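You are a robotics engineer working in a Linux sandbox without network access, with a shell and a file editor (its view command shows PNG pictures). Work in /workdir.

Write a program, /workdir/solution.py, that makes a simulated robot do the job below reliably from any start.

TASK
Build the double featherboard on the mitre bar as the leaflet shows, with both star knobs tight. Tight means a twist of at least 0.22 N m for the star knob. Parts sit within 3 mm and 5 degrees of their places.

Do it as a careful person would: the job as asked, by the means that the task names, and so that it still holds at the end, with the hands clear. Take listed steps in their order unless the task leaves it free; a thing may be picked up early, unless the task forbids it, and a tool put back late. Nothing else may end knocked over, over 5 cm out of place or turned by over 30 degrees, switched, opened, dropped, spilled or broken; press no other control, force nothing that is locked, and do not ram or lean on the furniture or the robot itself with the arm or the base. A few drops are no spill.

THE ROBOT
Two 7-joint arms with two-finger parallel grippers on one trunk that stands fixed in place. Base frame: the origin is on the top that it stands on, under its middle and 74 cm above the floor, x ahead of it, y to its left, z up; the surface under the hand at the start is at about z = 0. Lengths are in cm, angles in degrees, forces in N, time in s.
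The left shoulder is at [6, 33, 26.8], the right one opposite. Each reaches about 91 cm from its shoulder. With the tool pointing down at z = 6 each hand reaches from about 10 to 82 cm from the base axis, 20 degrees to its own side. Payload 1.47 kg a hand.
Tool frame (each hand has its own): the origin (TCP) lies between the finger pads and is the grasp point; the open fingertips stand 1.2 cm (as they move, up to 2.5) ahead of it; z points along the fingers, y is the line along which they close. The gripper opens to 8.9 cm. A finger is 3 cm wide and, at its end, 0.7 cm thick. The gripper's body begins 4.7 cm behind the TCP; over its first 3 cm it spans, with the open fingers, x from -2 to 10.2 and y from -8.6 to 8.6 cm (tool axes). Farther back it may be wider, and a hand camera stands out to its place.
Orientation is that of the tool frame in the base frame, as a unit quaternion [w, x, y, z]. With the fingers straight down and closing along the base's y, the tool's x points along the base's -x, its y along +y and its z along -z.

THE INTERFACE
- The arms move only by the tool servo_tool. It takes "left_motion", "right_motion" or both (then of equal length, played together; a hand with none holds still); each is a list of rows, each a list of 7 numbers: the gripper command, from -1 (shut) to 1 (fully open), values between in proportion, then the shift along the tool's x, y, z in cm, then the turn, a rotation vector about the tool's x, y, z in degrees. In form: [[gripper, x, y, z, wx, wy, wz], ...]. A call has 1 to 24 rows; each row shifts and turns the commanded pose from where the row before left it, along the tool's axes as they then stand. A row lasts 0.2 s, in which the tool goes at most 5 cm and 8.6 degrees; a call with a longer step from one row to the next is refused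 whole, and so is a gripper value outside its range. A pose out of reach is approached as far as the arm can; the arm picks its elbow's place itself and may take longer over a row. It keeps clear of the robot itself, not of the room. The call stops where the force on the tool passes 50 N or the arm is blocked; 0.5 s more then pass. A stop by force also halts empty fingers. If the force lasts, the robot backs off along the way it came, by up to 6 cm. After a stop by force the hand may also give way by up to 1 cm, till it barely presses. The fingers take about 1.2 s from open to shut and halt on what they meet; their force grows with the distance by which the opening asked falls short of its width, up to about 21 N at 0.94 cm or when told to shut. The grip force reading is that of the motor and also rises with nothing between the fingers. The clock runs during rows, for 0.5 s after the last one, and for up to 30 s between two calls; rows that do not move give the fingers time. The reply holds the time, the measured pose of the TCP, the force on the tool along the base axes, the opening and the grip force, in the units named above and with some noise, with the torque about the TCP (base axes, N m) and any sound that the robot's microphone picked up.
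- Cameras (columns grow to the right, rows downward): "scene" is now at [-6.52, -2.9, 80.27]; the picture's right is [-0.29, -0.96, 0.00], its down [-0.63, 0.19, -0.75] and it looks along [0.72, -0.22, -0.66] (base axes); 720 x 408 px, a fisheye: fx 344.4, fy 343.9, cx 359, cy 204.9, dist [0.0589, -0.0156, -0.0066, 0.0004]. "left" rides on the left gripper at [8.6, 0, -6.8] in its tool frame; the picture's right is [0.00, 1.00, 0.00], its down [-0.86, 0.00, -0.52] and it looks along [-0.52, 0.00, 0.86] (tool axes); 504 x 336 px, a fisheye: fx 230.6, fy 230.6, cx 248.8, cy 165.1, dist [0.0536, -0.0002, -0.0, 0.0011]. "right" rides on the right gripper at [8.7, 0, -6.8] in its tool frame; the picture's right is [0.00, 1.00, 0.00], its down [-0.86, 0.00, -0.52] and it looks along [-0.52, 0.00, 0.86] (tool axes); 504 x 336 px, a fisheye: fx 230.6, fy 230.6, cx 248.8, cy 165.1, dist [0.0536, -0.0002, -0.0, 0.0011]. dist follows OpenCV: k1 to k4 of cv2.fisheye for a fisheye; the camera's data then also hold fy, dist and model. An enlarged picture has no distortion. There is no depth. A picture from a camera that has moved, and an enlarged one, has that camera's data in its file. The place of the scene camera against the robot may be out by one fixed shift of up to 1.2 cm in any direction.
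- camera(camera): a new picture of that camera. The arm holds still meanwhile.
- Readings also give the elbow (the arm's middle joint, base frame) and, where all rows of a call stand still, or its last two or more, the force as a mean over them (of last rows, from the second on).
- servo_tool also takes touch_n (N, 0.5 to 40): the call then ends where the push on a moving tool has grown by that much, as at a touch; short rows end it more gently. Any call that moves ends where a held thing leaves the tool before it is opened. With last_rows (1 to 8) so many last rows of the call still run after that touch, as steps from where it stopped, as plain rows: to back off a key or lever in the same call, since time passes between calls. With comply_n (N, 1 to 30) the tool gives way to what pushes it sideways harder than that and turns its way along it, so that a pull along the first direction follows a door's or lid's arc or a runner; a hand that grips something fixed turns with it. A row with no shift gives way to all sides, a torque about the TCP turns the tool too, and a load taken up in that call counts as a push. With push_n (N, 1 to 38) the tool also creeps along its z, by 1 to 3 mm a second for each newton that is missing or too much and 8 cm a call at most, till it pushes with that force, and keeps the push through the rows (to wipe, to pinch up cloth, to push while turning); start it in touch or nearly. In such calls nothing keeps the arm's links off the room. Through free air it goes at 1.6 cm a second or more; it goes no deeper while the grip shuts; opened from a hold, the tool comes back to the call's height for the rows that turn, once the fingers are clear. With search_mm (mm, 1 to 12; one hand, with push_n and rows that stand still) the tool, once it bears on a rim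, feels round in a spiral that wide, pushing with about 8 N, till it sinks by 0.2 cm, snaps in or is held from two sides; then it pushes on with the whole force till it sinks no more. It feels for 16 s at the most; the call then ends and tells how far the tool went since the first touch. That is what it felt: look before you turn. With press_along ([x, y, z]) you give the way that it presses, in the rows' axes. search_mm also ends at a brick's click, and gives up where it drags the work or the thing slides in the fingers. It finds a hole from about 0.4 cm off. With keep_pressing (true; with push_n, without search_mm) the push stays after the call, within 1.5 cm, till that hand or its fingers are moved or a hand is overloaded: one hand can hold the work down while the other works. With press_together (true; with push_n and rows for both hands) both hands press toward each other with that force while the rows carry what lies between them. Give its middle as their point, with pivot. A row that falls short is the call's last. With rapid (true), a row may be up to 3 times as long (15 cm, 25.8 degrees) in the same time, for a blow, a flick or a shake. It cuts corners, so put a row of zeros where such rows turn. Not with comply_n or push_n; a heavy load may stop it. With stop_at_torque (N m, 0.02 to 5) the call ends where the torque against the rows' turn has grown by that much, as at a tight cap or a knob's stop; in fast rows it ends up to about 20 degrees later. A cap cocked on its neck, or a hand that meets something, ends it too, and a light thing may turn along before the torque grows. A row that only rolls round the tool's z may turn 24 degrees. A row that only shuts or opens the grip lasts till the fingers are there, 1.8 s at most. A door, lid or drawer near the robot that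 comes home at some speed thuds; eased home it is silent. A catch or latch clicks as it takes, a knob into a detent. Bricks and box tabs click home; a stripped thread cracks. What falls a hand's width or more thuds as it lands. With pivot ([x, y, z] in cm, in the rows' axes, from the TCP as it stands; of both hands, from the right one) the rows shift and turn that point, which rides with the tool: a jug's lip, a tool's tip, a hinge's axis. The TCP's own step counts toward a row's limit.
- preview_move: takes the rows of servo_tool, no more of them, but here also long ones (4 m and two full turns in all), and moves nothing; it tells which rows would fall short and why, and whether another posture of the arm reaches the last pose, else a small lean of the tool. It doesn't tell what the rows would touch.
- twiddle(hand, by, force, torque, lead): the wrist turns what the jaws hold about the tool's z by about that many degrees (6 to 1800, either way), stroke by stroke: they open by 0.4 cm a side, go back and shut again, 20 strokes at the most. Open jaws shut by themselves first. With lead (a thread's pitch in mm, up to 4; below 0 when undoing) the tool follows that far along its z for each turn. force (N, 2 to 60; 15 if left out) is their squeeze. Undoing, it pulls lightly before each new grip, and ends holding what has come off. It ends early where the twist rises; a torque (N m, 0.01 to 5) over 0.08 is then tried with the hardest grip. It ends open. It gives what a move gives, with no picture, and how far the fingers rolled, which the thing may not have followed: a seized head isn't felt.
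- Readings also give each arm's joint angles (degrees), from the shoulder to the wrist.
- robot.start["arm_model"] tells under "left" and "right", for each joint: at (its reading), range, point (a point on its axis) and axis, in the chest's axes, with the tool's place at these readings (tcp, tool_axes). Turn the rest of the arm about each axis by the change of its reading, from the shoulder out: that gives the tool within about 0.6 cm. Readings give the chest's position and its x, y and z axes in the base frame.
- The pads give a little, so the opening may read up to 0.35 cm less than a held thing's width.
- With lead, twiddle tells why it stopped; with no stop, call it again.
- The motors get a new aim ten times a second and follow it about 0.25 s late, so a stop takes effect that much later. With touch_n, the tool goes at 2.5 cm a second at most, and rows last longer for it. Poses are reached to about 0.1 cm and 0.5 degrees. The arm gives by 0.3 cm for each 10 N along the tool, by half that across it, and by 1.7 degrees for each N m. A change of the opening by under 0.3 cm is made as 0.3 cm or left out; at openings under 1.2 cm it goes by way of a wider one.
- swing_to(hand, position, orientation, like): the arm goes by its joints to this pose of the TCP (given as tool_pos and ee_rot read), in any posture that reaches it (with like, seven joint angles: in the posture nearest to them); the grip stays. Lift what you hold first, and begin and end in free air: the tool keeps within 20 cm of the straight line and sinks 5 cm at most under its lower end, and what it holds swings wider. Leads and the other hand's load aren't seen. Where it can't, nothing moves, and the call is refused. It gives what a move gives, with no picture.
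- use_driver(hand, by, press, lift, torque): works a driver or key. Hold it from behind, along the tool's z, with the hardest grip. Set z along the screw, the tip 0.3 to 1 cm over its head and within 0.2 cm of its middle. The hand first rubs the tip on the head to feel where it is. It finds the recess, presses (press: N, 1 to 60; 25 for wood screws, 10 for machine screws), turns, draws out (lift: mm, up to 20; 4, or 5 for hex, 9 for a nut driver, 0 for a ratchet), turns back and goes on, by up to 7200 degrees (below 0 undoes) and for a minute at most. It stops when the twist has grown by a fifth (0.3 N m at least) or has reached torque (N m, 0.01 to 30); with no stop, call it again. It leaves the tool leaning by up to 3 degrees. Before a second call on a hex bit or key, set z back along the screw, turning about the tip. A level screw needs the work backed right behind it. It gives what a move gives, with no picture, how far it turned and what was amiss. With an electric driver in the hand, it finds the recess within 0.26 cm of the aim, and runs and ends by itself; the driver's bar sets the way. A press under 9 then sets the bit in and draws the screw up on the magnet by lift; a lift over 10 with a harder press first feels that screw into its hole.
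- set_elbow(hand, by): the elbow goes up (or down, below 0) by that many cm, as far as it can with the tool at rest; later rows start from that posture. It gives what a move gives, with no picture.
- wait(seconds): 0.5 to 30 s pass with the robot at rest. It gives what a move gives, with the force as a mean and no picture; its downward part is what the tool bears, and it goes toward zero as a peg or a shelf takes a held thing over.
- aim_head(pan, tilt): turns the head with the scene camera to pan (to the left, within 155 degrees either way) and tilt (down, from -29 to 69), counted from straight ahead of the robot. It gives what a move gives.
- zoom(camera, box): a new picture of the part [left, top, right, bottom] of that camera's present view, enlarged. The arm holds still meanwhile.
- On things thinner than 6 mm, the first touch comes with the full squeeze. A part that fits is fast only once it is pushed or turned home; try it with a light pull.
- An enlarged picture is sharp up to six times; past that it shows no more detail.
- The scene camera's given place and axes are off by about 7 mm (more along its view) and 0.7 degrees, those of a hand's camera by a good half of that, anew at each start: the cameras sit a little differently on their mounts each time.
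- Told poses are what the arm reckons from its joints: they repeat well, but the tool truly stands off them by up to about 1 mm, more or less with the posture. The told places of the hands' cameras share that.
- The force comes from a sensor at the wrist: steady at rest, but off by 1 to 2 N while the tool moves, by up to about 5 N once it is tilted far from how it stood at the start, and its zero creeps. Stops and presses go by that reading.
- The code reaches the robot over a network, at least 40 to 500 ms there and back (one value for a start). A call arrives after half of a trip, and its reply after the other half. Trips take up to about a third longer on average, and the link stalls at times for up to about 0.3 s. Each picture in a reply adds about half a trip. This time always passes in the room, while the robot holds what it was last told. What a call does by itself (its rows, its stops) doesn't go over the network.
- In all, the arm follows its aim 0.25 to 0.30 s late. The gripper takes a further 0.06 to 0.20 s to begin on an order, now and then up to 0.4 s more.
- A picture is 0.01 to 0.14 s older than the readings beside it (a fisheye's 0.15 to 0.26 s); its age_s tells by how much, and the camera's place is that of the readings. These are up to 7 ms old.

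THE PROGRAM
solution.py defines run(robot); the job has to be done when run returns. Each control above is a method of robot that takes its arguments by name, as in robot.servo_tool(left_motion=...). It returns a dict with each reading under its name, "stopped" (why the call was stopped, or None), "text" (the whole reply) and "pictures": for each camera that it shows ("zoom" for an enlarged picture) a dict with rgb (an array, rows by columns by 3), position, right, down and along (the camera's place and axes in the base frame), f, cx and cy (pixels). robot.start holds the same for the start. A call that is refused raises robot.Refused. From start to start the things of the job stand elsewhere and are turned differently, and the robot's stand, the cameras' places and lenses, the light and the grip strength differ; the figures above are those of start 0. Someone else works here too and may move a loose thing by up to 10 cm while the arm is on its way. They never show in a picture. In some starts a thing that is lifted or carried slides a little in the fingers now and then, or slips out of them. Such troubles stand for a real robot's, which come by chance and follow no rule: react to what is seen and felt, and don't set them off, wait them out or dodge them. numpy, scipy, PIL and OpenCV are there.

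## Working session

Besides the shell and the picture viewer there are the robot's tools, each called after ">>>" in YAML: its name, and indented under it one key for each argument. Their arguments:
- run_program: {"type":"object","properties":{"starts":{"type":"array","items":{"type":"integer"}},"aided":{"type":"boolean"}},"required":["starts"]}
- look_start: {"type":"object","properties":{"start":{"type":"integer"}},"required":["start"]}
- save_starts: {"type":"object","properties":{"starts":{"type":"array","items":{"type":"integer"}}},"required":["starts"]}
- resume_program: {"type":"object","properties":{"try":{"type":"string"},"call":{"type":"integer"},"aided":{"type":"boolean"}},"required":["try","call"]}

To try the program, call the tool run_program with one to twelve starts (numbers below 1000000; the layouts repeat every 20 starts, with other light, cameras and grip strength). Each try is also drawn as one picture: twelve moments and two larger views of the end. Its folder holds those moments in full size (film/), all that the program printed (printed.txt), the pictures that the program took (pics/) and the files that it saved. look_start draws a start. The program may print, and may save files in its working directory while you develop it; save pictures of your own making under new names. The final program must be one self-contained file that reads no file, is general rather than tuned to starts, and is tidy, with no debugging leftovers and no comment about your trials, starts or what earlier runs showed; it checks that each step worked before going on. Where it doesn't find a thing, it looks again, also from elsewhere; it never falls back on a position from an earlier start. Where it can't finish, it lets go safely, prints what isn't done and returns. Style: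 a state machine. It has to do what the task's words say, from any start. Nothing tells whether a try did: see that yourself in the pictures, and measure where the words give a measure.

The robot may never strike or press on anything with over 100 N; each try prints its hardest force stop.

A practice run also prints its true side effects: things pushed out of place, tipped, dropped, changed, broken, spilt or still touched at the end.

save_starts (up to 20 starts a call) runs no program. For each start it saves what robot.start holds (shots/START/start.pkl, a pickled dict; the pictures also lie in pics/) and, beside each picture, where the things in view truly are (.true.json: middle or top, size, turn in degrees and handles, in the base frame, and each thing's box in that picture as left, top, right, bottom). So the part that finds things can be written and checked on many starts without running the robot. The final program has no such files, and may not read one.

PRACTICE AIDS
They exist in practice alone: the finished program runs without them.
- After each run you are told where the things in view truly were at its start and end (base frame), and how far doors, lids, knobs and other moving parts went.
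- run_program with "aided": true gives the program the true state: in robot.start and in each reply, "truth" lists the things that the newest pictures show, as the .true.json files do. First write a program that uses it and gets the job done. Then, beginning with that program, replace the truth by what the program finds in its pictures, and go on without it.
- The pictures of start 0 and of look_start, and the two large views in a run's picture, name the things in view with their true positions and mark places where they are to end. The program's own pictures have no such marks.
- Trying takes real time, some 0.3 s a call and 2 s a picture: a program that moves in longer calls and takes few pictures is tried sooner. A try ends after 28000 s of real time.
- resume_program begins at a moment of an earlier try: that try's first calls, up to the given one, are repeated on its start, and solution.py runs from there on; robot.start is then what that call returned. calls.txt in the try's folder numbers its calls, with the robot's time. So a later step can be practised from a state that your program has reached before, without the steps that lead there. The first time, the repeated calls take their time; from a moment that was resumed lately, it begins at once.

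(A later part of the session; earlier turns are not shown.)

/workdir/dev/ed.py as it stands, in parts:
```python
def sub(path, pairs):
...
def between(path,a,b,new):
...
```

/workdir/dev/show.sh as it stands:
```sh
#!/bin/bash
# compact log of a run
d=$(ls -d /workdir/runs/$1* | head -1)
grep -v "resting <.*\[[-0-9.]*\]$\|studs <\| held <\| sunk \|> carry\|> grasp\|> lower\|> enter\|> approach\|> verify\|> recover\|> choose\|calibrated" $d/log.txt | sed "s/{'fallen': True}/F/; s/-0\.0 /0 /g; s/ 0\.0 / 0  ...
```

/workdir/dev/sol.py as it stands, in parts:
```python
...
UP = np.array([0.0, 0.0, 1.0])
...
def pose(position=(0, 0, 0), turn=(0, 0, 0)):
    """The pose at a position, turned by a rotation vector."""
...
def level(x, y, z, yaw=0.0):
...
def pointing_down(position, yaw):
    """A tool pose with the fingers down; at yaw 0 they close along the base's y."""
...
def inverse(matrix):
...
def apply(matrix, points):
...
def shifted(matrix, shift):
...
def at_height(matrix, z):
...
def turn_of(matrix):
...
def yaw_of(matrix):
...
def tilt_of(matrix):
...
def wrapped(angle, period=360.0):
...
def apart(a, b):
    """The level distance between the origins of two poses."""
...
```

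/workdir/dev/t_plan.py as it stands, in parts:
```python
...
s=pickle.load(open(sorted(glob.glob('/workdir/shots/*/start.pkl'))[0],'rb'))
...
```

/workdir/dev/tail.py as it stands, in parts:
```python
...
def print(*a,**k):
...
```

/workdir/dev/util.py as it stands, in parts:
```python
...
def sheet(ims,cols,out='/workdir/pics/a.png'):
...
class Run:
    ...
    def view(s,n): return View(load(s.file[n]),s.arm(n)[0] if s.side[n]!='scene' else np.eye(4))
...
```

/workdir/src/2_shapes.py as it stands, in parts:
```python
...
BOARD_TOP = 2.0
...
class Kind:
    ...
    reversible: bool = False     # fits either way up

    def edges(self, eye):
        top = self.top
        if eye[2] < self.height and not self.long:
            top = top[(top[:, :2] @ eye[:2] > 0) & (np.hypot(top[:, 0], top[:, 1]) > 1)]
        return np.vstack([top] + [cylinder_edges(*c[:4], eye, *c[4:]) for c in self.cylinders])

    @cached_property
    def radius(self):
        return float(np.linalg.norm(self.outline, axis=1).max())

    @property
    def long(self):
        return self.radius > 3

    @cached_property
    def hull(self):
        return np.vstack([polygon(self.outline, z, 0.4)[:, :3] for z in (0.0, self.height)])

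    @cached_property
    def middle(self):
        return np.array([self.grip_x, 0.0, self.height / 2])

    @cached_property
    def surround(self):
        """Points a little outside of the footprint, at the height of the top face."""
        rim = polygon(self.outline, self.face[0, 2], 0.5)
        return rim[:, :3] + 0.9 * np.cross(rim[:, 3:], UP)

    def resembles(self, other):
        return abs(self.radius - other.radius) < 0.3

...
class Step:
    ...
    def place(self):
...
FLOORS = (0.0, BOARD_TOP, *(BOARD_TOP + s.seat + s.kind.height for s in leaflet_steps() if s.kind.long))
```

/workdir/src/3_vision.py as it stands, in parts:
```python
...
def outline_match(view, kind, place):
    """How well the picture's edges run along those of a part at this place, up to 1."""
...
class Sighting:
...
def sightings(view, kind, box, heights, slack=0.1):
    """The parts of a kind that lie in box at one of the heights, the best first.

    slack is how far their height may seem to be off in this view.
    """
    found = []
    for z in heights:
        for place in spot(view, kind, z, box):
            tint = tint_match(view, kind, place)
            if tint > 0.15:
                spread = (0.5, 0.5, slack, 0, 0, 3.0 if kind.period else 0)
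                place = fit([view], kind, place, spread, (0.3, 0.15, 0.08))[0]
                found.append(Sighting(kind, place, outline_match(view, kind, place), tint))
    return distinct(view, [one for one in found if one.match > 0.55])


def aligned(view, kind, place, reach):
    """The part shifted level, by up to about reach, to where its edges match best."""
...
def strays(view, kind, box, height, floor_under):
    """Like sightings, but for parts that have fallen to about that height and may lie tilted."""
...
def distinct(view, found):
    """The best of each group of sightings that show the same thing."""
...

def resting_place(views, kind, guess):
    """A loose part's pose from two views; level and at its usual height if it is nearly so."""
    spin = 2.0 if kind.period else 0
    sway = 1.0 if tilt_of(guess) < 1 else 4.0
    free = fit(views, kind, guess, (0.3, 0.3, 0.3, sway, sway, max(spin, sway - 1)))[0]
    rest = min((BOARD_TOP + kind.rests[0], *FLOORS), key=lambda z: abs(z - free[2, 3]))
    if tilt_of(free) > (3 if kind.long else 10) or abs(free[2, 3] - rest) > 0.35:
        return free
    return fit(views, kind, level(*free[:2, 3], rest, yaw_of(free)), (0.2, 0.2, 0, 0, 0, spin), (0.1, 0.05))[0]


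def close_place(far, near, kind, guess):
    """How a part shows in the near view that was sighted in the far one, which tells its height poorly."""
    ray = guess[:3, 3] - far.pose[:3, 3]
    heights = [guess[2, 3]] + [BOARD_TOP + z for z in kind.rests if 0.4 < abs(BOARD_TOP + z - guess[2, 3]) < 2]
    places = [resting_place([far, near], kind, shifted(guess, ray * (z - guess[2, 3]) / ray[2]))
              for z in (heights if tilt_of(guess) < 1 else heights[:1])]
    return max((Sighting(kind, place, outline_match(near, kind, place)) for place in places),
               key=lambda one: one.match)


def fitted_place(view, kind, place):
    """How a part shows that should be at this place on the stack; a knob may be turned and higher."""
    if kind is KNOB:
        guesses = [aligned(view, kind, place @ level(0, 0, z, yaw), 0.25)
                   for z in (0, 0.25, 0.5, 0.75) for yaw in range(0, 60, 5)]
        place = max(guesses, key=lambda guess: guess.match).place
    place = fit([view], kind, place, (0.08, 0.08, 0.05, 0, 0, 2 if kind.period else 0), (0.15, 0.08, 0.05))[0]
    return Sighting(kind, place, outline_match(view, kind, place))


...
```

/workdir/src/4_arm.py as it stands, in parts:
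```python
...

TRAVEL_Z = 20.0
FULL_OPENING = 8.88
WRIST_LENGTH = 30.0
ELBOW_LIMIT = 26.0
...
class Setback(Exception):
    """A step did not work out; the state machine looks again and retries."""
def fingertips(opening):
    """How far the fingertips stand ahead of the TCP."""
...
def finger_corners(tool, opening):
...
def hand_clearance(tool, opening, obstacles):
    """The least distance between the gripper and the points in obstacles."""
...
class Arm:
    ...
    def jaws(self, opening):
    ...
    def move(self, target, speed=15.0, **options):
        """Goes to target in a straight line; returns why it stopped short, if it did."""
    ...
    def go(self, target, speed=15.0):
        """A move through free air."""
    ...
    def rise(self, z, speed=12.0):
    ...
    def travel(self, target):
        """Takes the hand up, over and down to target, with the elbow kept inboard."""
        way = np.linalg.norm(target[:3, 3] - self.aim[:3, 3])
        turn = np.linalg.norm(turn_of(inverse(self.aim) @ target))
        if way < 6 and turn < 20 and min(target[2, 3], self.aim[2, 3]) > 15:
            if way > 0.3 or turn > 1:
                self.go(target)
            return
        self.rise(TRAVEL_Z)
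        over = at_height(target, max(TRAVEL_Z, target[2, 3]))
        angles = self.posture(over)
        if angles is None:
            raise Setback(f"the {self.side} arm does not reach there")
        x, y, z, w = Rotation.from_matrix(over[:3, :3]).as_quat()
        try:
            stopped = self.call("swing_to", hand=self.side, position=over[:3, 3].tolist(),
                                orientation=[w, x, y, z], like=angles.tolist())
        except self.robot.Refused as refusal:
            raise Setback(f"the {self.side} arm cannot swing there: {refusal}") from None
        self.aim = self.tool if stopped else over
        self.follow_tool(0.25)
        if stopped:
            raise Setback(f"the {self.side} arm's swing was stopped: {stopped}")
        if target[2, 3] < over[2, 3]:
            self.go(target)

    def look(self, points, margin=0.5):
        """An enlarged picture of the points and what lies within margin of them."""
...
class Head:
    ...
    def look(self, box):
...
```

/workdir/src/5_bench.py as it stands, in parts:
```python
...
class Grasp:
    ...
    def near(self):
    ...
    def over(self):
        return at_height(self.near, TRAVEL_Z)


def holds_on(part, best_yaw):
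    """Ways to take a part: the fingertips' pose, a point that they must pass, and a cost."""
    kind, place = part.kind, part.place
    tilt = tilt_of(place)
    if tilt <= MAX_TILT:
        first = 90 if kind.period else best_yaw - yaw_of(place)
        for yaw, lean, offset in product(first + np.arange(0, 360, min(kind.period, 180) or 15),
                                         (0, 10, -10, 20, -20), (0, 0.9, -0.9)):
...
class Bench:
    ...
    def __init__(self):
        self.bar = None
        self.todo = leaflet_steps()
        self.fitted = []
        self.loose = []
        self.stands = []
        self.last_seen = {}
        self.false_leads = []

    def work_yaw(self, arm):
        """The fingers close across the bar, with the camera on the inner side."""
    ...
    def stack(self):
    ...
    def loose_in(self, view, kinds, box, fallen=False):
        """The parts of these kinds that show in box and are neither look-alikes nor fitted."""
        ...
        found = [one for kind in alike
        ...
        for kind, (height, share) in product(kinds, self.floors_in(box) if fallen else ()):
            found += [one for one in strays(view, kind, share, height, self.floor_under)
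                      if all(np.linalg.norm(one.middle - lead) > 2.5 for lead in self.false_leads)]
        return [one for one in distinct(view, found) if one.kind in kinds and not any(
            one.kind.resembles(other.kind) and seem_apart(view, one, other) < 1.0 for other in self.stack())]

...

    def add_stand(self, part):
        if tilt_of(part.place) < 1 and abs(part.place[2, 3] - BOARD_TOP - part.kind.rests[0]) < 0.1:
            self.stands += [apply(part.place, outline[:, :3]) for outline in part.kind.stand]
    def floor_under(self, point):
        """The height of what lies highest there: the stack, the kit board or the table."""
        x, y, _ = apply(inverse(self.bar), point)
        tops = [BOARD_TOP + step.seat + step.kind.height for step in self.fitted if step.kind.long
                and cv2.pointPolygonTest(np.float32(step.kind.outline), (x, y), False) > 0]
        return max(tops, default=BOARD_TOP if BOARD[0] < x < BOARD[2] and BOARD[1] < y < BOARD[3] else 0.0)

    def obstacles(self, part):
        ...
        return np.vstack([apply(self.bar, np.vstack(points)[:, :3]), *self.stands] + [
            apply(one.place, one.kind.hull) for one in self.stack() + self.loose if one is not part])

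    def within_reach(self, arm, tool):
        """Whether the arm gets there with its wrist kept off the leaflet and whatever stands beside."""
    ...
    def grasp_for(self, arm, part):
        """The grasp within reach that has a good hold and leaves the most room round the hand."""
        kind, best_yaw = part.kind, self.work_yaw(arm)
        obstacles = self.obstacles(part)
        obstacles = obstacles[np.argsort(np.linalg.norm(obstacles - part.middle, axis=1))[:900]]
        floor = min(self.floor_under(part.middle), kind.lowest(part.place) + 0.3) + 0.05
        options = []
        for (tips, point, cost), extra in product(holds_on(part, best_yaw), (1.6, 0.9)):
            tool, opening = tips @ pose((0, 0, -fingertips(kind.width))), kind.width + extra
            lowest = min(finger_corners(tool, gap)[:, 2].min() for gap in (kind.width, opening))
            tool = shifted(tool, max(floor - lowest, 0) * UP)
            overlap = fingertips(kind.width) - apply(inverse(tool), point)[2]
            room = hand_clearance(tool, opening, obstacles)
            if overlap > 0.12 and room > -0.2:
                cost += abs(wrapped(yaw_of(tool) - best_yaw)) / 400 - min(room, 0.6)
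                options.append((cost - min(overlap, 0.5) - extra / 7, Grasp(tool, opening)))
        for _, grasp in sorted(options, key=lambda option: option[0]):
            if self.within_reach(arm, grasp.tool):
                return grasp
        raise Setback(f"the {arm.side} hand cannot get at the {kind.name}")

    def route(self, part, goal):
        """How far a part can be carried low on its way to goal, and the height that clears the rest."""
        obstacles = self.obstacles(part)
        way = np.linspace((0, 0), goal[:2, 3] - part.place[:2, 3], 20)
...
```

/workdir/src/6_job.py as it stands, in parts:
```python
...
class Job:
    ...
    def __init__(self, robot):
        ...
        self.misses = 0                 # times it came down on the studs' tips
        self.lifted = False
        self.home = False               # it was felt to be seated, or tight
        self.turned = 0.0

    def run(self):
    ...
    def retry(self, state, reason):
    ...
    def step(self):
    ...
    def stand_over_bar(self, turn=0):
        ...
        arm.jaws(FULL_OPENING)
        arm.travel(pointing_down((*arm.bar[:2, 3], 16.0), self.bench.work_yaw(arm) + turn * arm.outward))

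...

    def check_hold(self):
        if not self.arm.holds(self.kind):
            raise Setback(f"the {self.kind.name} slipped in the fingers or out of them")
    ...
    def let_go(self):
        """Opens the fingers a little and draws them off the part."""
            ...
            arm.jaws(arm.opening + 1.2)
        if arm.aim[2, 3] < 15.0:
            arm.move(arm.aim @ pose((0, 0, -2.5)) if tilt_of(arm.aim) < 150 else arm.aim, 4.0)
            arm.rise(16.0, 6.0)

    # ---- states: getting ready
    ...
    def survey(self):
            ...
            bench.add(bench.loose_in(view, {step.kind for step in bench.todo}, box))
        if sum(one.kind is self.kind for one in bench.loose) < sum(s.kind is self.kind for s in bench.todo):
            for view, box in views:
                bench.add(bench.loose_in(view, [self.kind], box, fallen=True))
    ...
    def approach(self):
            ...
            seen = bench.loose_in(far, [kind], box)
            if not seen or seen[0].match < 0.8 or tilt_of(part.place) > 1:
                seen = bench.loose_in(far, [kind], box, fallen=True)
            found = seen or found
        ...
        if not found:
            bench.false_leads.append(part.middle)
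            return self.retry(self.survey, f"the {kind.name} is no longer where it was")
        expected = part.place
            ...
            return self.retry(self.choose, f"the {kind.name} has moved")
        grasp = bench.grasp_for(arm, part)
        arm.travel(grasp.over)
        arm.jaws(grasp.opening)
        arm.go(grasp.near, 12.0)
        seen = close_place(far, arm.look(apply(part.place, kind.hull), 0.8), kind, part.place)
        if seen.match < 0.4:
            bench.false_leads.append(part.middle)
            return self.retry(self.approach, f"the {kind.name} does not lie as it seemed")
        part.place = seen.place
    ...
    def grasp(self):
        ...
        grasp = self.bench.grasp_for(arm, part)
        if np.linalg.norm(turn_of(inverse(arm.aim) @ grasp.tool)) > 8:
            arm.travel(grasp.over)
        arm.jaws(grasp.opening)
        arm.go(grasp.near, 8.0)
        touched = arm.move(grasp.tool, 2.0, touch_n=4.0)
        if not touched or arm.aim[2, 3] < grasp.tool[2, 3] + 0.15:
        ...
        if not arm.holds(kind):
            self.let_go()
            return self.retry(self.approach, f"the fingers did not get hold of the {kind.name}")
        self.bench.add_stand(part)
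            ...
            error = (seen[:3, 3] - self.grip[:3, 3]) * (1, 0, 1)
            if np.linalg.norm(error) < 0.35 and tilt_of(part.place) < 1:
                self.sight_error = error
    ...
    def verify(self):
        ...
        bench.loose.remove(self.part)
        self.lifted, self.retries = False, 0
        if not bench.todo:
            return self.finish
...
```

```bash
cd /workdir && awk '$1>=208 && $1<=213' runs/023_start0/trace.txt | cut -c1-330; grep -A1 "^\(111\|167\|193\|208\|248\) zoom" runs/023_start0/trace.txt | grep truth | python3 -c "
import sys,re
for l in sys.stdin: print([t for t in eval(l.split('truth')[1]) if t[0] in('spacer','mitre bar')])"; dev/show.sh 023 120 | sed -n '/^#267/,$p' | grep -v "loose  \[\(maple\|clamp.*\(thick\|star\)\|star\)\|loose  \[\]\|loose F \[\]" | cut -c1-135 | head -70; cd dev; python3 - <<'E'
from util import *
R=Run('023'); 
ims=[]
for n in (167,172,207,208,248,240):
    ims.append(R.view(n).picture['rgb'])
sheet([cv2.resize(i,None,fx=.75,fy=.75) for i in ims],3)
E
```

```text
208 zoom {'camera': 'right', 'box': [90, 0, 381, 271]}
209 servo_tool right 357.8 [30.61, 6.79, 19.99] F [0.1, 0.2, 0.0] T [0.0, 0.01, -0.01] w 8.87 e -21.59 j4 100.8 j7 -24.0 g 0.0  
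210 servo_tool right 359.5 [30.6, 6.77, 19.98] F [0.0, 0.2, -0.1] T [-0.02, 0.01, -0.01] w 4.19 e -21.59 j4 100.8 j7 -24.0 g 0.1  
211 servo_tool right 361.2 [30.47, 6.85, 12.6] F [0.1, 0.2, 1.3] T [0.0, 0.06, -0.01] w 4.19 e -19.61 j4 106.4 j7 -22.3 g 0.1 stopped in row 4 (right hand): the force on the tool passed its limit at 50 N (the readings are from after the stop); the commanded pose is now the measured one ['stops so far: 1, the hardest at 50 N']
212 servo_tool right 362.1 [30.47, 6.85, 12.6] F [0.1, 0.6, 0.7] T [0.0, 0.04, -0.02] w 4.19 e -19.68 j4 106.4 j7 -22.3 g 0.1  ['stops so far: 1, the hardest at 50 N']
213 servo_tool right 363.4 [30.48, 6.85, 15.95] F [0.1, 0.1, -0.1] T [0.01, 0.02, -0.01] w 4.19 e -20.61 j4 104.0 j7 -22.9 g 0.1  ['stops so far: 1, the hardest at 50 N']
[('spacer', [29.0, 1.6, 5.6], -90.0, 0), ('spacer', [31.5, 28.0, 3.1], -90.0, 0), ('mitre bar', [28.5, 2.0, 6.1], -90.0, 0)]
[('spacer', [28.9, 1.6, 5.6], -90.0, 0), ('spacer', [28.4, -2.5, 5.6], -90.0, 0), ('mitre bar', [28.5, 2.0, 6.1], -90.0, 0)]
[('spacer', [29.3, 8.0, 5.6], -90.0, 0), ('spacer', [28.4, -2.5, 5.6], -90.0, 0), ('mitre bar', [28.5, 2.0, 6.1], -90.0, 0)]
[('spacer', [29.3, 8.0, 5.6], -90.0, 0), ('spacer', [28.4, -2.5, 5.6], -90.0, 0), ('mitre bar', [28.5, 2.0, 6.1], -90.0, 0)]
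[('spacer', [29.3, 8.0, 5.6], -90.0, 0), ('spacer', [28.4, -2.5, 5.6], -90.0, 0), ('mitre bar', [28.5, 2.0, 6.1], -90.0, 0)]
#267 the spacer is no longer where it was
#267 > survey 
  #272 loose F [spacer<29.71 4.93 5.76|-78.4 63.3 77.9> m0.55 t0.62]
  #272 grasp_for <29.24 7.15 7.40|13.6 -16.8 77.0> 4.20
  #276 loose F [spacer<29.17 7.95 4.53|0 0 -0.0> m0.73 t0.44]
#276 the spacer has moved
  #285 loose F [spacer<31.02 8.39 3.35|-126.5 1.1 127.1> m0.64 t1.02]
  #286 loose F [spacer<29.20 7.83 4.53|0 0 0.0> m0.69 t0.81 spacer<28.93 8.89 3.39|-122.4 0.1 131.8> m0.58 t0.80]
  #290 resting <29.26 7.91 4.53|0 0 0.0> [0.68 0.64]
  #310 verify <0.04 -0.01 -0.01|0 0 -0.0> 0.66 absent: [0.06]
#310 spacer fitted
  #325 resting <40.37 -21.97 2.00|0 0 -2.9> [0.98 0.96]
  #347 verify <-0.07 -0.07 -0.04|0 0 -0.1> 0.86 absent: [0.08]
#347 maple comb fitted
  #352 loose  [clamp <40.36 2.04 2.77|0 0 -0.0> m0.96 t1.01]
  #357 resting <40.37 2.05 2.80|0 0 -0.0> [0.96 0.95]
  #357 resting <40.37 1.99 2.80|0 0 -0.0> [0.94 0.95]
  #364 FORCED [fall [1.60 0.00]]
#369 the clamp strap slipped in the fingers or out of them
  #376 verify <0.03 0.00 -0.03|0 0 0.1> 0.14 absent: [0.05]
#376 > survey 
  #382 loose  [thick <25.40 22.37 2.01|0 0 0.0> m0.85 t1.00 clamp <33.59 2.65 2.01|0 0 -0.6> m0.81 t1.09 thick <25.37 28
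  #391 loose F [clamp <30.24 2.03 8.33|0 0 -0.3> m0.88 t0.81]
#391 the clamp strap has moved
  #394 loose F [clamp <30.05 2.05 8.52|2.1 12.0 0.1> m0.90 t1.06]
  #394 grasp_for <30.50 1.97 11.31|7.8 11.1 89.5> 4.00
  #399 resting <30.11 1.98 8.29|0.6 7.4 -0.1> [0.90 0.91]
  #399 grasp_for <30.39 1.96 11.09|5.4 6.3 90.0> 4.00
  #417 verify <-0.06 -0.02 -0.04|0 0 0.1> 0.82 absent: [0.17]
#417 clamp strap fitted
  #428 loose  [thick <24.90 21.94 3.12|0 0 0.0> m0.98 t1.40]
  #433 resting <24.90 21.92 3.20|0 0 0.0> [0.98 0.86]
  #433 resting <24.92 22.14 2.53|0.9 -0.3 0.0> [0.97 0.43]
  #442 FORCED [fall [-0.60 4.00]]
#447 the thick washer slipped in the fingers or out of them
  #454 verify <-0.04 -0.05 0.00|0 0 0.0> 0.28 absent: [0.00]
#454 > survey 
  #460 loose  [thick <25.38 28.48 2.01|0 0 0.0> m0.82 t0.86]
  #460 loose F [thick <28.07 1.43 8.33|0 0 -0.0> m0.94 t0.42]
  #460 loose F [thick <25.23 28.39 2.46|26.5 14.2 -117.8> m0.86 t0.86]
  #468 loose F [thick <27.67 1.25 9.09|-24.2 18.8 102.9> m0.86 t1.87]
  #468 grasp_for <27.43 0.88 11.91|7.1 -17.6 88.6> 4.00
  #473 resting <27.67 1.25 9.08|-23.6 18.2 103.0> [0.87 0.48]
  #473 grasp_for <27.43 0.85 11.90|6.6 -16.9 88.7> 4.00
#479 the fingers did not get hold of the thick washer
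  #479 grasp_for <27.43 0.85 11.90|6.6 -16.9 88.7> 4.00
  #482 loose F [thick <28.84 1.23 8.93|-13.3 21.2 59.1> m0.71 t1.60]
  #482 grasp_for <28.91 0.72 11.71|15.9 -4.5 104.9> 4.00
  #487 resting <28.82 1.31 9.09|-12.0 17.8 59.4> [0.74 0.55]
  #487 grasp_for <28.80 0.71 11.85|12.0 -3.6 105.1> 4.00
  #506 verify <-0.08 0.02 -0.07|0 0 0.0> 0.86 absent: [0.00]
#506 thick washer fitted
  #513 grasp_for <25.15 28.08 4.74|5.2 9.1 -59.9> 4.00
  #517 loose  [thick <24.94 27.93 3.10|0 0 0.0> m0.98 t1.38]
  #517 grasp_for <25.05 27.52 5.13|-9.2 -7.0 -104.8> 4.00
  #522 resting <24.92 27.92 3.20|0 0 0.0> [0.98 0.87]
  #522 resting <25.12 28.23 2.00|0 0 -0.0> [0.90 0.27]
  #522 grasp_for <25.03 27.50 5.23|-9.2 -7.0 -104.8> 4.00
  #531 FORCED [fall [2.20 1.00]]
#536 the thick washer slipped in the fingers or out of them
  #543 verify <-0.04 -0.05 0.00|0 0 0.0> 0.30 absent: [0.20]
#543 > survey 
#558 the thick washer is no longer where it was
#558 > survey 
#567 the thick washer is no longer where it was
#567 > survey 
#576 the thick washer is no longer where it was
#576 > survey 
  #585 loose  [thick <26.79 -1.17 1.99|0 0 0.0> m0.57 t1.94]
#585 the thick washer is no longer where it was
```

View /workdir/pics/a.png

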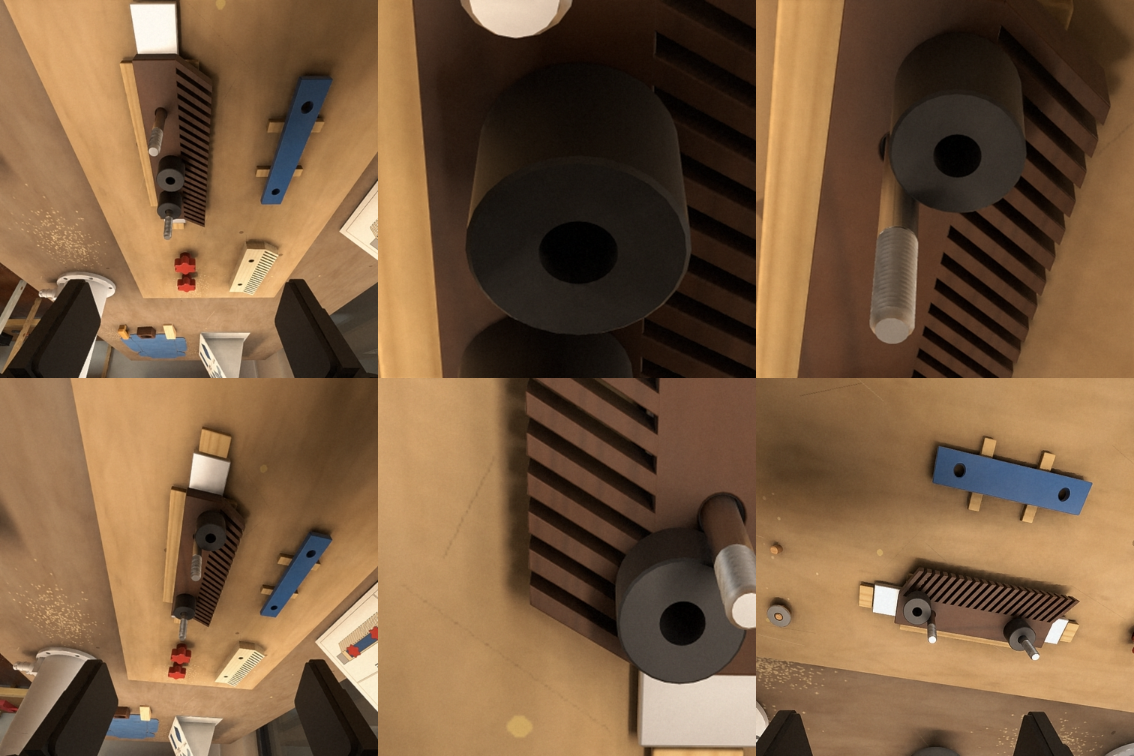

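```bash
cd /workdir && dev/show.sh 023 200 | sed -n '/^#543/,$p' | grep -v "loose  \[\]\|loose F \[\]\|> survey" | cut -c1-150 | head -44;  grep -A1 "^\(473\|482\|543\|681\) zoom" runs/023_start0/trace.txt | grep truth | python3 -c "
import sys,re
for l in sys.stdin: print([t for t in eval(l.split('truth')[1]) if t[0] in('thick washer',)])"; awk '$1>=474 && $1<=477' runs/023_start0/trace.txt | cut -c1-230; cd dev; python3 - <<'E'
from util import *
R=Run('023'); ks=[k for k in sorted(R.file) if k>540]; print(ks)
ims=[]
for n in (468,473,543,ks[1],ks[-2],ks[-1]):
    ims.append(R.view(n).picture['rgb'])
sheet([cv2.resize(i,None,fx=.75,fy=.75) for i in ims],3)
E
```

```text
  #549 loose  [star k<29.40 -18.08 1.97|0 0 0.2> m0.83 t1.37 star k<29.41 -25.62 1.97|0 0 -0.2> m0.83 t1.38 thick <34.47 -1.73 2.00|0 0 0.0> m0.66 t1.
#558 the thick washer is no longer where it was
  #563 loose  [star k<29.40 -18.08 1.97|0 0 0.1> m0.83 t1.37 star k<29.41 -25.61 1.97|0 0 -0.2> m0.83 t1.39 thick <34.47 -1.73 2.00|0 0 0.0> m0.67 t1.
#567 the thick washer is no longer where it was
  #572 loose  [star k<29.40 -18.08 1.97|0 0 0.1> m0.84 t1.37 star k<29.42 -25.61 1.97|0 0 -0.3> m0.83 t1.39 thick <34.47 -1.73 2.00|0 0 0.0> m0.65 t1.
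#576 the thick washer is no longer where it was
  #581 loose  [star k<29.40 -18.08 1.97|0 0 0.2> m0.84 t1.38 star k<29.41 -25.61 1.96|0 0 -0.1> m0.83 t1.38 thick <34.47 -1.74 2.00|0 0 0.0> m0.66 t1.
  #585 loose  [thick <26.79 -1.17 1.99|0 0 0.0> m0.57 t1.94]
#585 the thick washer is no longer where it was
  #590 loose  [star k<29.40 -18.08 1.97|0 0 0.2> m0.83 t1.38 star k<29.41 -25.62 1.97|0 0 -0.1> m0.83 t1.39 thick <34.47 -1.73 2.00|0 0 0.0> m0.67 t1.
  #594 loose  [thick <26.58 -1.11 2.00|0 0 0.0> m0.57 t1.67]
#594 the thick washer is no longer where it was
  #599 loose  [star k<29.41 -25.61 1.97|0 0 -0.2> m0.83 t1.39 star k<29.40 -18.08 1.97|0 0 0.1> m0.83 t1.37 thick <34.47 -1.73 2.00|0 0 0.0> m0.66 t1.
  #603 loose  [thick <26.56 -1.11 2.00|0 0 0.0> m0.56 t1.68]
#603 the thick washer is no longer where it was
  #608 loose  [star k<29.40 -18.08 1.97|0 0 0.2> m0.84 t1.37 star k<29.41 -25.61 1.97|0 0 -0.2> m0.83 t1.39 thick <34.47 -1.74 2.00|0 0 0.0> m0.66 t1.
  #612 loose F [thick <28.54 -1.61 5.03|0.1 24.9 -0.0> m0.90 t2.25]
#612 the thick washer has moved
  #616 loose F [thick <31.08 -3.02 5.15|-13.2 23.6 58.9> m0.82 t1.07 thick <28.21 -3.04 8.91|-1.0 22.9 0.0> m0.60 t1.52]
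#616 the thick washer has moved
  #619 loose F [thick <30.89 -1.64 8.33|0 0 -0.0> m0.91 t2.80]
  #624 resting <30.90 -1.65 8.33|0 0 0.0> [0.90 0.75]
#628 the fingers did not get hold of the thick washer
  #631 loose F [thick <30.91 -1.72 8.33|0 0 0.0> m0.88 t1.80]
  #635 resting <30.91 -1.73 8.33|0 0 -0.0> [0.88 0.77]
#639 the fingers did not get hold of the thick washer
  #642 loose F [thick <30.88 -1.73 8.33|0 0 0.0> m0.85 t1.92]
  #646 resting <30.89 -1.73 8.33|0 0 0.0> [0.85 0.75]
#650 the fingers did not get hold of the thick washer
  #653 loose F [thick <30.89 -1.74 8.33|0 0 0.0> m0.87 t1.33]
  #657 resting <30.90 -1.75 8.33|0 0 0.0> [0.87 0.76]
#661 the fingers did not get hold of the thick washer
  #664 loose F [thick <30.90 -1.74 8.33|0 0 0.0> m0.85 t2.12]
  #668 resting <30.90 -1.75 8.33|0 0 -0.0> [0.86 0.69]
#672 the fingers did not get hold of the thick washer
  #675 loose F [thick <30.91 -1.76 8.33|0 0 0.0> m0.86 t1.09]
  #679 resting <30.91 -1.76 8.33|0 0 0.0> [0.86 0.74]
#683 the fingers did not get hold of the thick washer
#683 > give_up 
#685 not done: thick washer, star knob, star knob
#685 max left elbow y 32.71
[('thick washer', [27.8, 1.4, 9.3], -90.0, 0), ('thick washer', [25.0, 28.0, 3.3], -90.0, 0)]
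[('thick washer', [29.0, 1.5, 9.3], -85.0, 0), ('thick washer', [25.0, 28.0, 3.3], -90.0, 0)]
[('thick washer', [28.4, 6.5, 9.3], -68.0, 0), ('thick washer', [31.0, -1.6, 8.4], -115.0, 0)]
474 servo_tool right 777.7 [27.11, 1.71, 15.26] F [0.3, 0.7, -0.5] T [-0.09, 0.06, -0.03] w 4.0 e -28.01 j4 127.1 j7 -15.9 g 0.0  ['stops so far: 1, the hardest at 50 N']
475 servo_tool right 780.2 [27.47, 0.77, 11.87] F [0.5, 0.9, -0.5] T [-0.11, 0.08, -0.04] w 4.0 e -27.8 j4 130.6 j7 -12.4 g 0.2  ['stops so far: 1, the hardest at 50 N']
476 servo_tool right 782.0 [27.5, 0.9, 12.06] F [-0.3, 0.9, 4.2] T [-0.05, 0.07, -0.04] w 0.0 e -27.9 j4 130.5 j7 -12.7 g 14.7  ['stops so far: 1, the hardest at 50 N']
477 servo_tool right 784.1 [27.49, 0.9, 12.09] F [0.3, 1.1, -0.2] T [-0.12, 0.05, -0.04] w 1.21 e -27.78 j4 130.3 j7 -12.6 g 0.0  ['stops so far: 1, the hardest at 50 N']
[543, 548, 549, 553, 557, 558, 562, 563, 566, 567, 571, 572, 575, 576, 580, 581, 584, 585, 589, 590, 593, 594, 598, 599, 602, 603, 607, 608, 611, 612, 615, 616, 619, 624, 631, 635, 642, 646, 653, 657, 664, 668, 675, 679]
```

View /workdir/pics/a.png

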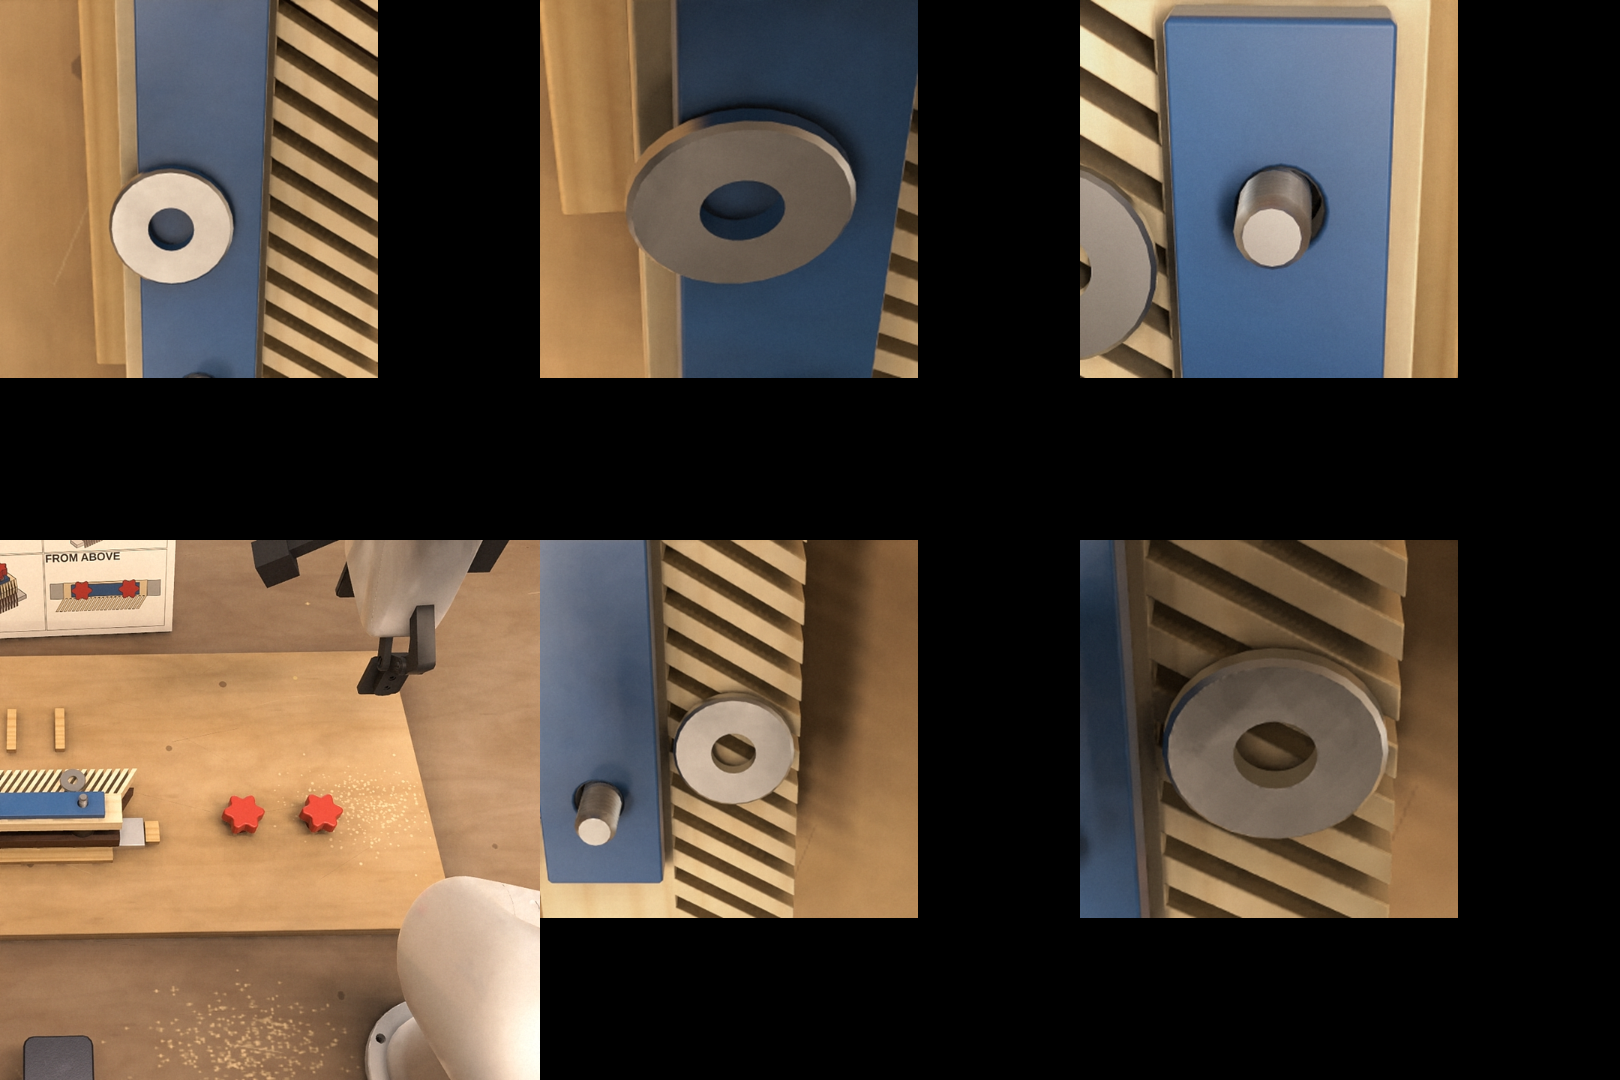

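```bash
cd /workdir/dev; cat > e.py <<'E'
from ed import *
sub('2_shapes.py',[('''    @cached_property
    def middle(self):
''','''    @cached_property
    def solid(self):
        """Points on the hull and all over the top."""
        steps = np.arange(-self.radius, self.radius, 0.5)
        top = [(x, y, self.height) for x, y in product(steps, steps) if self.covers(x, y)]
        return np.vstack([self.hull, top])

    @cached_property
    def middle(self):
'''),('''    def resembles(self, other):
''','''    def covers(self, x, y):
        return cv2.pointPolygonTest(np.float32(self.outline), (x, y), False) > 0

    def resembles(self, other):
''')])
sub('3_vision.py',[('''    @property
    def merit(self):
        return self.match + 0.5 * min(self.tint, 1.0)
''','''    @property
    def flat(self):
        return tilt_of(self.place) < 1

    @property
    def merit(self):
        return self.match + 0.5 * min(self.tint, 1.0) + 0.1 * self.flat

    def agrees_with(self, other):
        return (self.kind is other.kind and np.linalg.norm(self.middle - other.middle) < 0.6
                and abs(tilt_of(self.place) - tilt_of(other.place)) < 10)
'''),('''            found.append(Sighting(kind, place, outline_match(view, kind, place), tint))
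    return distinct(view, [one for one in found if one.match > 0.55])


def resting_turns''','''            found.append(Sighting(kind, place, outline_match(view, kind, place), tint))
    return [one for one in found if one.match > (0.55 if one.flat else 0.7)]


def resting_turns'''),('''    return distinct(view, [one for one in found if one.match > 0.55])


def aligned''','''    return sorted((one for one in found if one.match > 0.55), key=lambda one: -one.merit)


def aligned'''),('''    rest = min((BOARD_TOP + kind.rests[0], *FLOORS), key=lambda z: abs(z - free[2, 3]))
''','''    rest = min(resting_heights(kind), key=lambda z: abs(z - free[2, 3]))
'''),('''def resting_place(views''','''def resting_heights(kind):
    return {BOARD_TOP + kind.rests[0], *FLOORS}


def resting_place(views''')])
between('3_vision.py','def close_place','def fitted_place','''def close_place(far, near, part):
    """Where a part lies that was sighted in the far view, which tells its height and tilt poorly."""
    kind, eye = part.kind, far.pose[:3, 3]
    turn = level(0, 0, 0, yaw_of(part.place))
    guesses = [part]
    for z in resting_heights(kind):
        middle = eye + (part.middle - eye) * (z + kind.middle[2] - eye[2]) / (part.middle[2] - eye[2])
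        guess = Sighting(kind, shifted(turn, middle - apply(turn, kind.middle)), 0.0)
        if abs(middle[2] - part.middle[2]) < 2.0 and not guess.agrees_with(part):
            guesses.append(guess)
    places = [resting_place([far, near], kind, guess.place) for guess in guesses]
    return max((Sighting(kind, place, outline_match(near, kind, place)) for place in places),
               key=lambda one: one.merit)


''')
sub('5_bench.py',[('''            found += [one for one in strays(view, kind, share, height, self.floor_under)
                      if all(np.linalg.norm(one.middle - lead) > 2.5 for lead in self.false_leads)]
''','''            found += strays(view, kind, share, height, self.floor_under)
        found = [one for one in found if not any(map(one.agrees_with, self.false_leads))]
'''),('''        tops = [BOARD_TOP + step.seat + step.kind.height for step in self.fitted if step.kind.long
                and cv2.pointPolygonTest(np.float32(step.kind.outline), (x, y), False) > 0]
''','''        tops = [BOARD_TOP + step.seat + step.kind.height for step in self.fitted
                if step.kind.long and step.kind.covers(x, y)]
'''),('''apply(one.place, one.kind.hull) for one in self.stack() + self.loose if one is not part])''',
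'''apply(one.place, one.kind.solid) for one in self.stack() + self.loose if one is not part])'''),
('''        if tilt_of(part.place) < 1 and abs(''','''        if part.flat and abs('''),
('''        self.false_leads = []
''','''        self.false_leads = []
        self.failed_grasps = []
'''),
('''        return at_height(self.near, TRAVEL_Z)
''','''        return at_height(self.near, TRAVEL_Z)

    def clearance_on_way(self, obstacles):
        down = np.linspace(self.over[:3, 3], self.near[:3, 3], 12)
        way = np.vstack([down, np.linspace(self.near[:3, 3], self.tool[:3, 3], 4)]) - self.tool[:3, 3]
        return hand_clearance(self.tool, self.opening, (obstacles - way[:, None]).reshape(-1, 3))

    def resembles(self, other):
        return apart(self.tool, other.tool) < 1.5 and np.linalg.norm(turn_of(inverse(self.tool) @ other.tool)) < 25
''')])
between('5_bench.py','        obstacles = self.obstacles(part)\n        obstacles = obstacles[np.argsort','        raise Setback(f"the {arm.side} hand cannot','''        floor = min(self.floor_under(part.middle), kind.lowest(part.place) + 0.3) + 0.05
        obstacles = self.obstacles(part)
        obstacles = obstacles[obstacles[:, 2] > floor]
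        closest = obstacles[np.argsort(np.linalg.norm(obstacles - part.middle, axis=1))[:900]]
        options = []
        for (tips, point, cost), extra in product(holds_on(part, best_yaw), (1.6, 0.9)):
            tool, opening = tips @ pose((0, 0, -fingertips(kind.width))), kind.width + extra
            lowest = min(finger_corners(tool, gap)[:, 2].min() for gap in (kind.width, opening))
            grasp = Grasp(shifted(tool, max(floor - lowest, 0) * UP), opening)
            overlap = fingertips(kind.width) - apply(inverse(grasp.tool), point)[2]
            room = hand_clearance(grasp.tool, opening, closest)
            if overlap > 0.12 and room > 0:
                cost += abs(wrapped(yaw_of(tool) - best_yaw)) / 400 - min(room, 0.6)
                cost += 0.5 * sum(map(grasp.resembles, self.failed_grasps))
                options.append((cost - min(overlap, 0.5) - extra / 7, grasp))
        for _, grasp in sorted(options, key=lambda option: option[0]):
            if grasp.clearance_on_way(obstacles) > 0 and self.within_reach(arm, grasp.tool):
                return grasp
''')
sub('6_job.py',[('''    def check_hold(self):
''','''    def descend(self, grasp):
        """Brings the open fingers close over a part, feeling for anything in their way."""
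        arm = self.arm
        if apart(arm.aim, grasp.near) > 1 or np.linalg.norm(turn_of(inverse(arm.aim) @ grasp.tool)) > 8:
            arm.travel(grasp.over)
        arm.jaws(grasp.opening)
        if arm.aim[2, 3] > max(grasp.near[2, 3], CLEAR_Z) + 1:
            arm.go(at_height(grasp.near, max(grasp.near[2, 3], CLEAR_Z)))
        if arm.move(grasp.near, 2.5, touch_n=6.0):
            self.bench.failed_grasps.append(grasp)
            raise Setback(f"something is in the way to the {self.kind.name}")

    def check_hold(self):
'''),
('''        if arm.aim[2, 3] < 15.0:
''','''        if arm.aim[2, 3] < CLEAR_Z:
'''),
('''            arm.rise(16.0, 6.0)
''','''            arm.rise(CLEAR_Z + 1, 6.0)
'''),
('''pointing_down((*arm.bar[:2, 3], 16.0),''','''pointing_down((*arm.bar[:2, 3], CLEAR_Z + 1),'''),
('''            if not seen or seen[0].match < 0.8 or tilt_of(part.place) > 1:
''','''            if not seen or seen[0].match < 0.8 or not part.flat:
'''),
('''            bench.false_leads.append(part.middle)
            return self.retry(self.survey,''','''            bench.false_leads.append(replace(part))
            return self.retry(self.survey,'''),
('''        grasp = bench.grasp_for(arm, part)
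        arm.travel(grasp.over)
        arm.jaws(grasp.opening)
        arm.go(grasp.near, 12.0)
        seen = close_place(far, arm.look(apply(part.place, kind.hull), 0.8), kind, part.place)
        if seen.match < 0.4:
            bench.false_leads.append(part.middle)
''','''        self.descend(bench.grasp_for(arm, part))
        seen = close_place(far, arm.look(apply(part.place, kind.hull), 0.8), part)
        if seen.match < 0.4:
            bench.false_leads.append(replace(part))
'''),
('''        if np.linalg.norm(turn_of(inverse(arm.aim) @ grasp.tool)) > 8:
            arm.travel(grasp.over)
        arm.jaws(grasp.opening)
        arm.go(grasp.near, 8.0)
        touched''','''        self.descend(grasp)
        touched'''),
('''            self.let_go()
            return self.retry(self.approach, f"the fingers''','''            self.bench.failed_grasps.append(grasp)
            self.let_go()
            return self.retry(self.approach, f"the fingers'''),
('''np.linalg.norm(error) < 0.35 and tilt_of(part.place) < 1:''','''np.linalg.norm(error) < 0.35 and part.flat:'''),
('''            self.lifted = False
            bench.last_seen[kind], bench.false_leads = self.part.place, []
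            return self.survey
''','''            self.lifted = False
            bench.note_fall(self.part)
            return self.choose
'''),
('''        self.lifted, self.retries = False, 0
''','''        bench.failed_grasps = []
        self.lifted, self.retries = False, 0
'''),
('''        if sum(one.kind is self.kind for one in bench.loose) < sum(s.kind is self.kind for s in bench.todo):
''','''        known = [one for one in bench.loose if one.kind is self.kind and one.match > 0.75]
        if len(known) < sum(step.kind is self.kind for step in bench.todo):
''')])
sub('4_arm.py',[('''TRAVEL_Z = 20.0
''','''TRAVEL_Z = 20.0
CLEAR_Z = 15.0      # with the TCP this high, the fingers are over everything on the board
'''),('''min(target[2, 3], self.aim[2, 3]) > 15:''','''min(target[2, 3], self.aim[2, 3]) > CLEAR_Z:''')])
sub('5_bench.py',[('''    def add_stand(self, part):
''','''    def note_fall(self, part):
        """Expects a part that left the fingers to lie right below, and puts it first in line."""
        part.place = level(*part.place[:2, 3], self.floor_under(part.middle), yaw_of(part.place))
        part.match = part.tint = 1.0
        self.last_seen[part.kind], self.false_leads = part.place, []

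    def add_stand(self, part):
''')])
E
python3 e.py && ./build.sh dev && cat t_plan.py | head -30
```

```text
from util import *
import time,types
s=pickle.load(open(sorted(glob.glob('/workdir/shots/*/start.pkl'))[0],'rb'))
robot=types.SimpleNamespace(start=s)
L,R=Arm(robot,'left'),Arm(robot,'right')
for y0 in (-13,7):
  b=Bench(); b.bar=level(28.5,y0,2,0)
  b.loose=[Sighting(k,level(x,y0+y,z,w),1) for k,x,y,z,w in [(WALNUT,40.5,24.3,2,4),(MAPLE,40.5,-24.8,2,-3),(STRAP,40.5,0,2.8,0),(SPACER,31.5,20,2,0),(SPACER,31.5,26,2,0),(WASHER,25,20,3.2,0),(WASHER,25,26,3.2,0),(KNOB,29.5,-20,2,10),(KNOB,29.5,-27.5,2,20),(WASHER,24,16,2,0)]]
  for k,x,y,tilt,yaw in [(SPACER,36,14,90,30),(KNOB,24,-14,90,100),(KNOB,36,-14,180,10),(KNOB,24,-33,61.5,200),(WASHER,24,32,25,70)]:
    t=level(0,0,0,yaw)@pose(turn=(0,tilt,0)); b.loose.append(Sighting(k,shifted(t,(x,y0+y,2-k.lowest(t))),1))
  for p in b.loose:
    arm=L if p.place[1,3]>y0+5 else R
    t=time.time()
    try:
        g=b.grasp_for(arm,p); grip=inverse(g.tool)@p.place
        out=(g.tool[:3,3].round(2),round(yaw_of(g.tool)),'lean',round(np.degrees(np.arcsin(g.tool[2,0]))),round(g.opening,1),grip[:3,3].round(2),b.route(p,b.bar@pose((0,4.5,0))) if tilt_of(p.place)<35 else '')
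        t1=time.time()-t
        r=b.rest_for(arm,p,grip); out+=('rest',r[:3,3].round(1),round(yaw_of(r)),round(tilt_of(r@grip)),'tips',finger_corners(r,p.kind.width)[:,2].min().round(2))
    except Setback as e: out=(e,); t1=0
    print(p.kind.name[:6],round(tilt_of(p.place)),*out,'%.1f %.1f'%(t1,time.time()-t))
```

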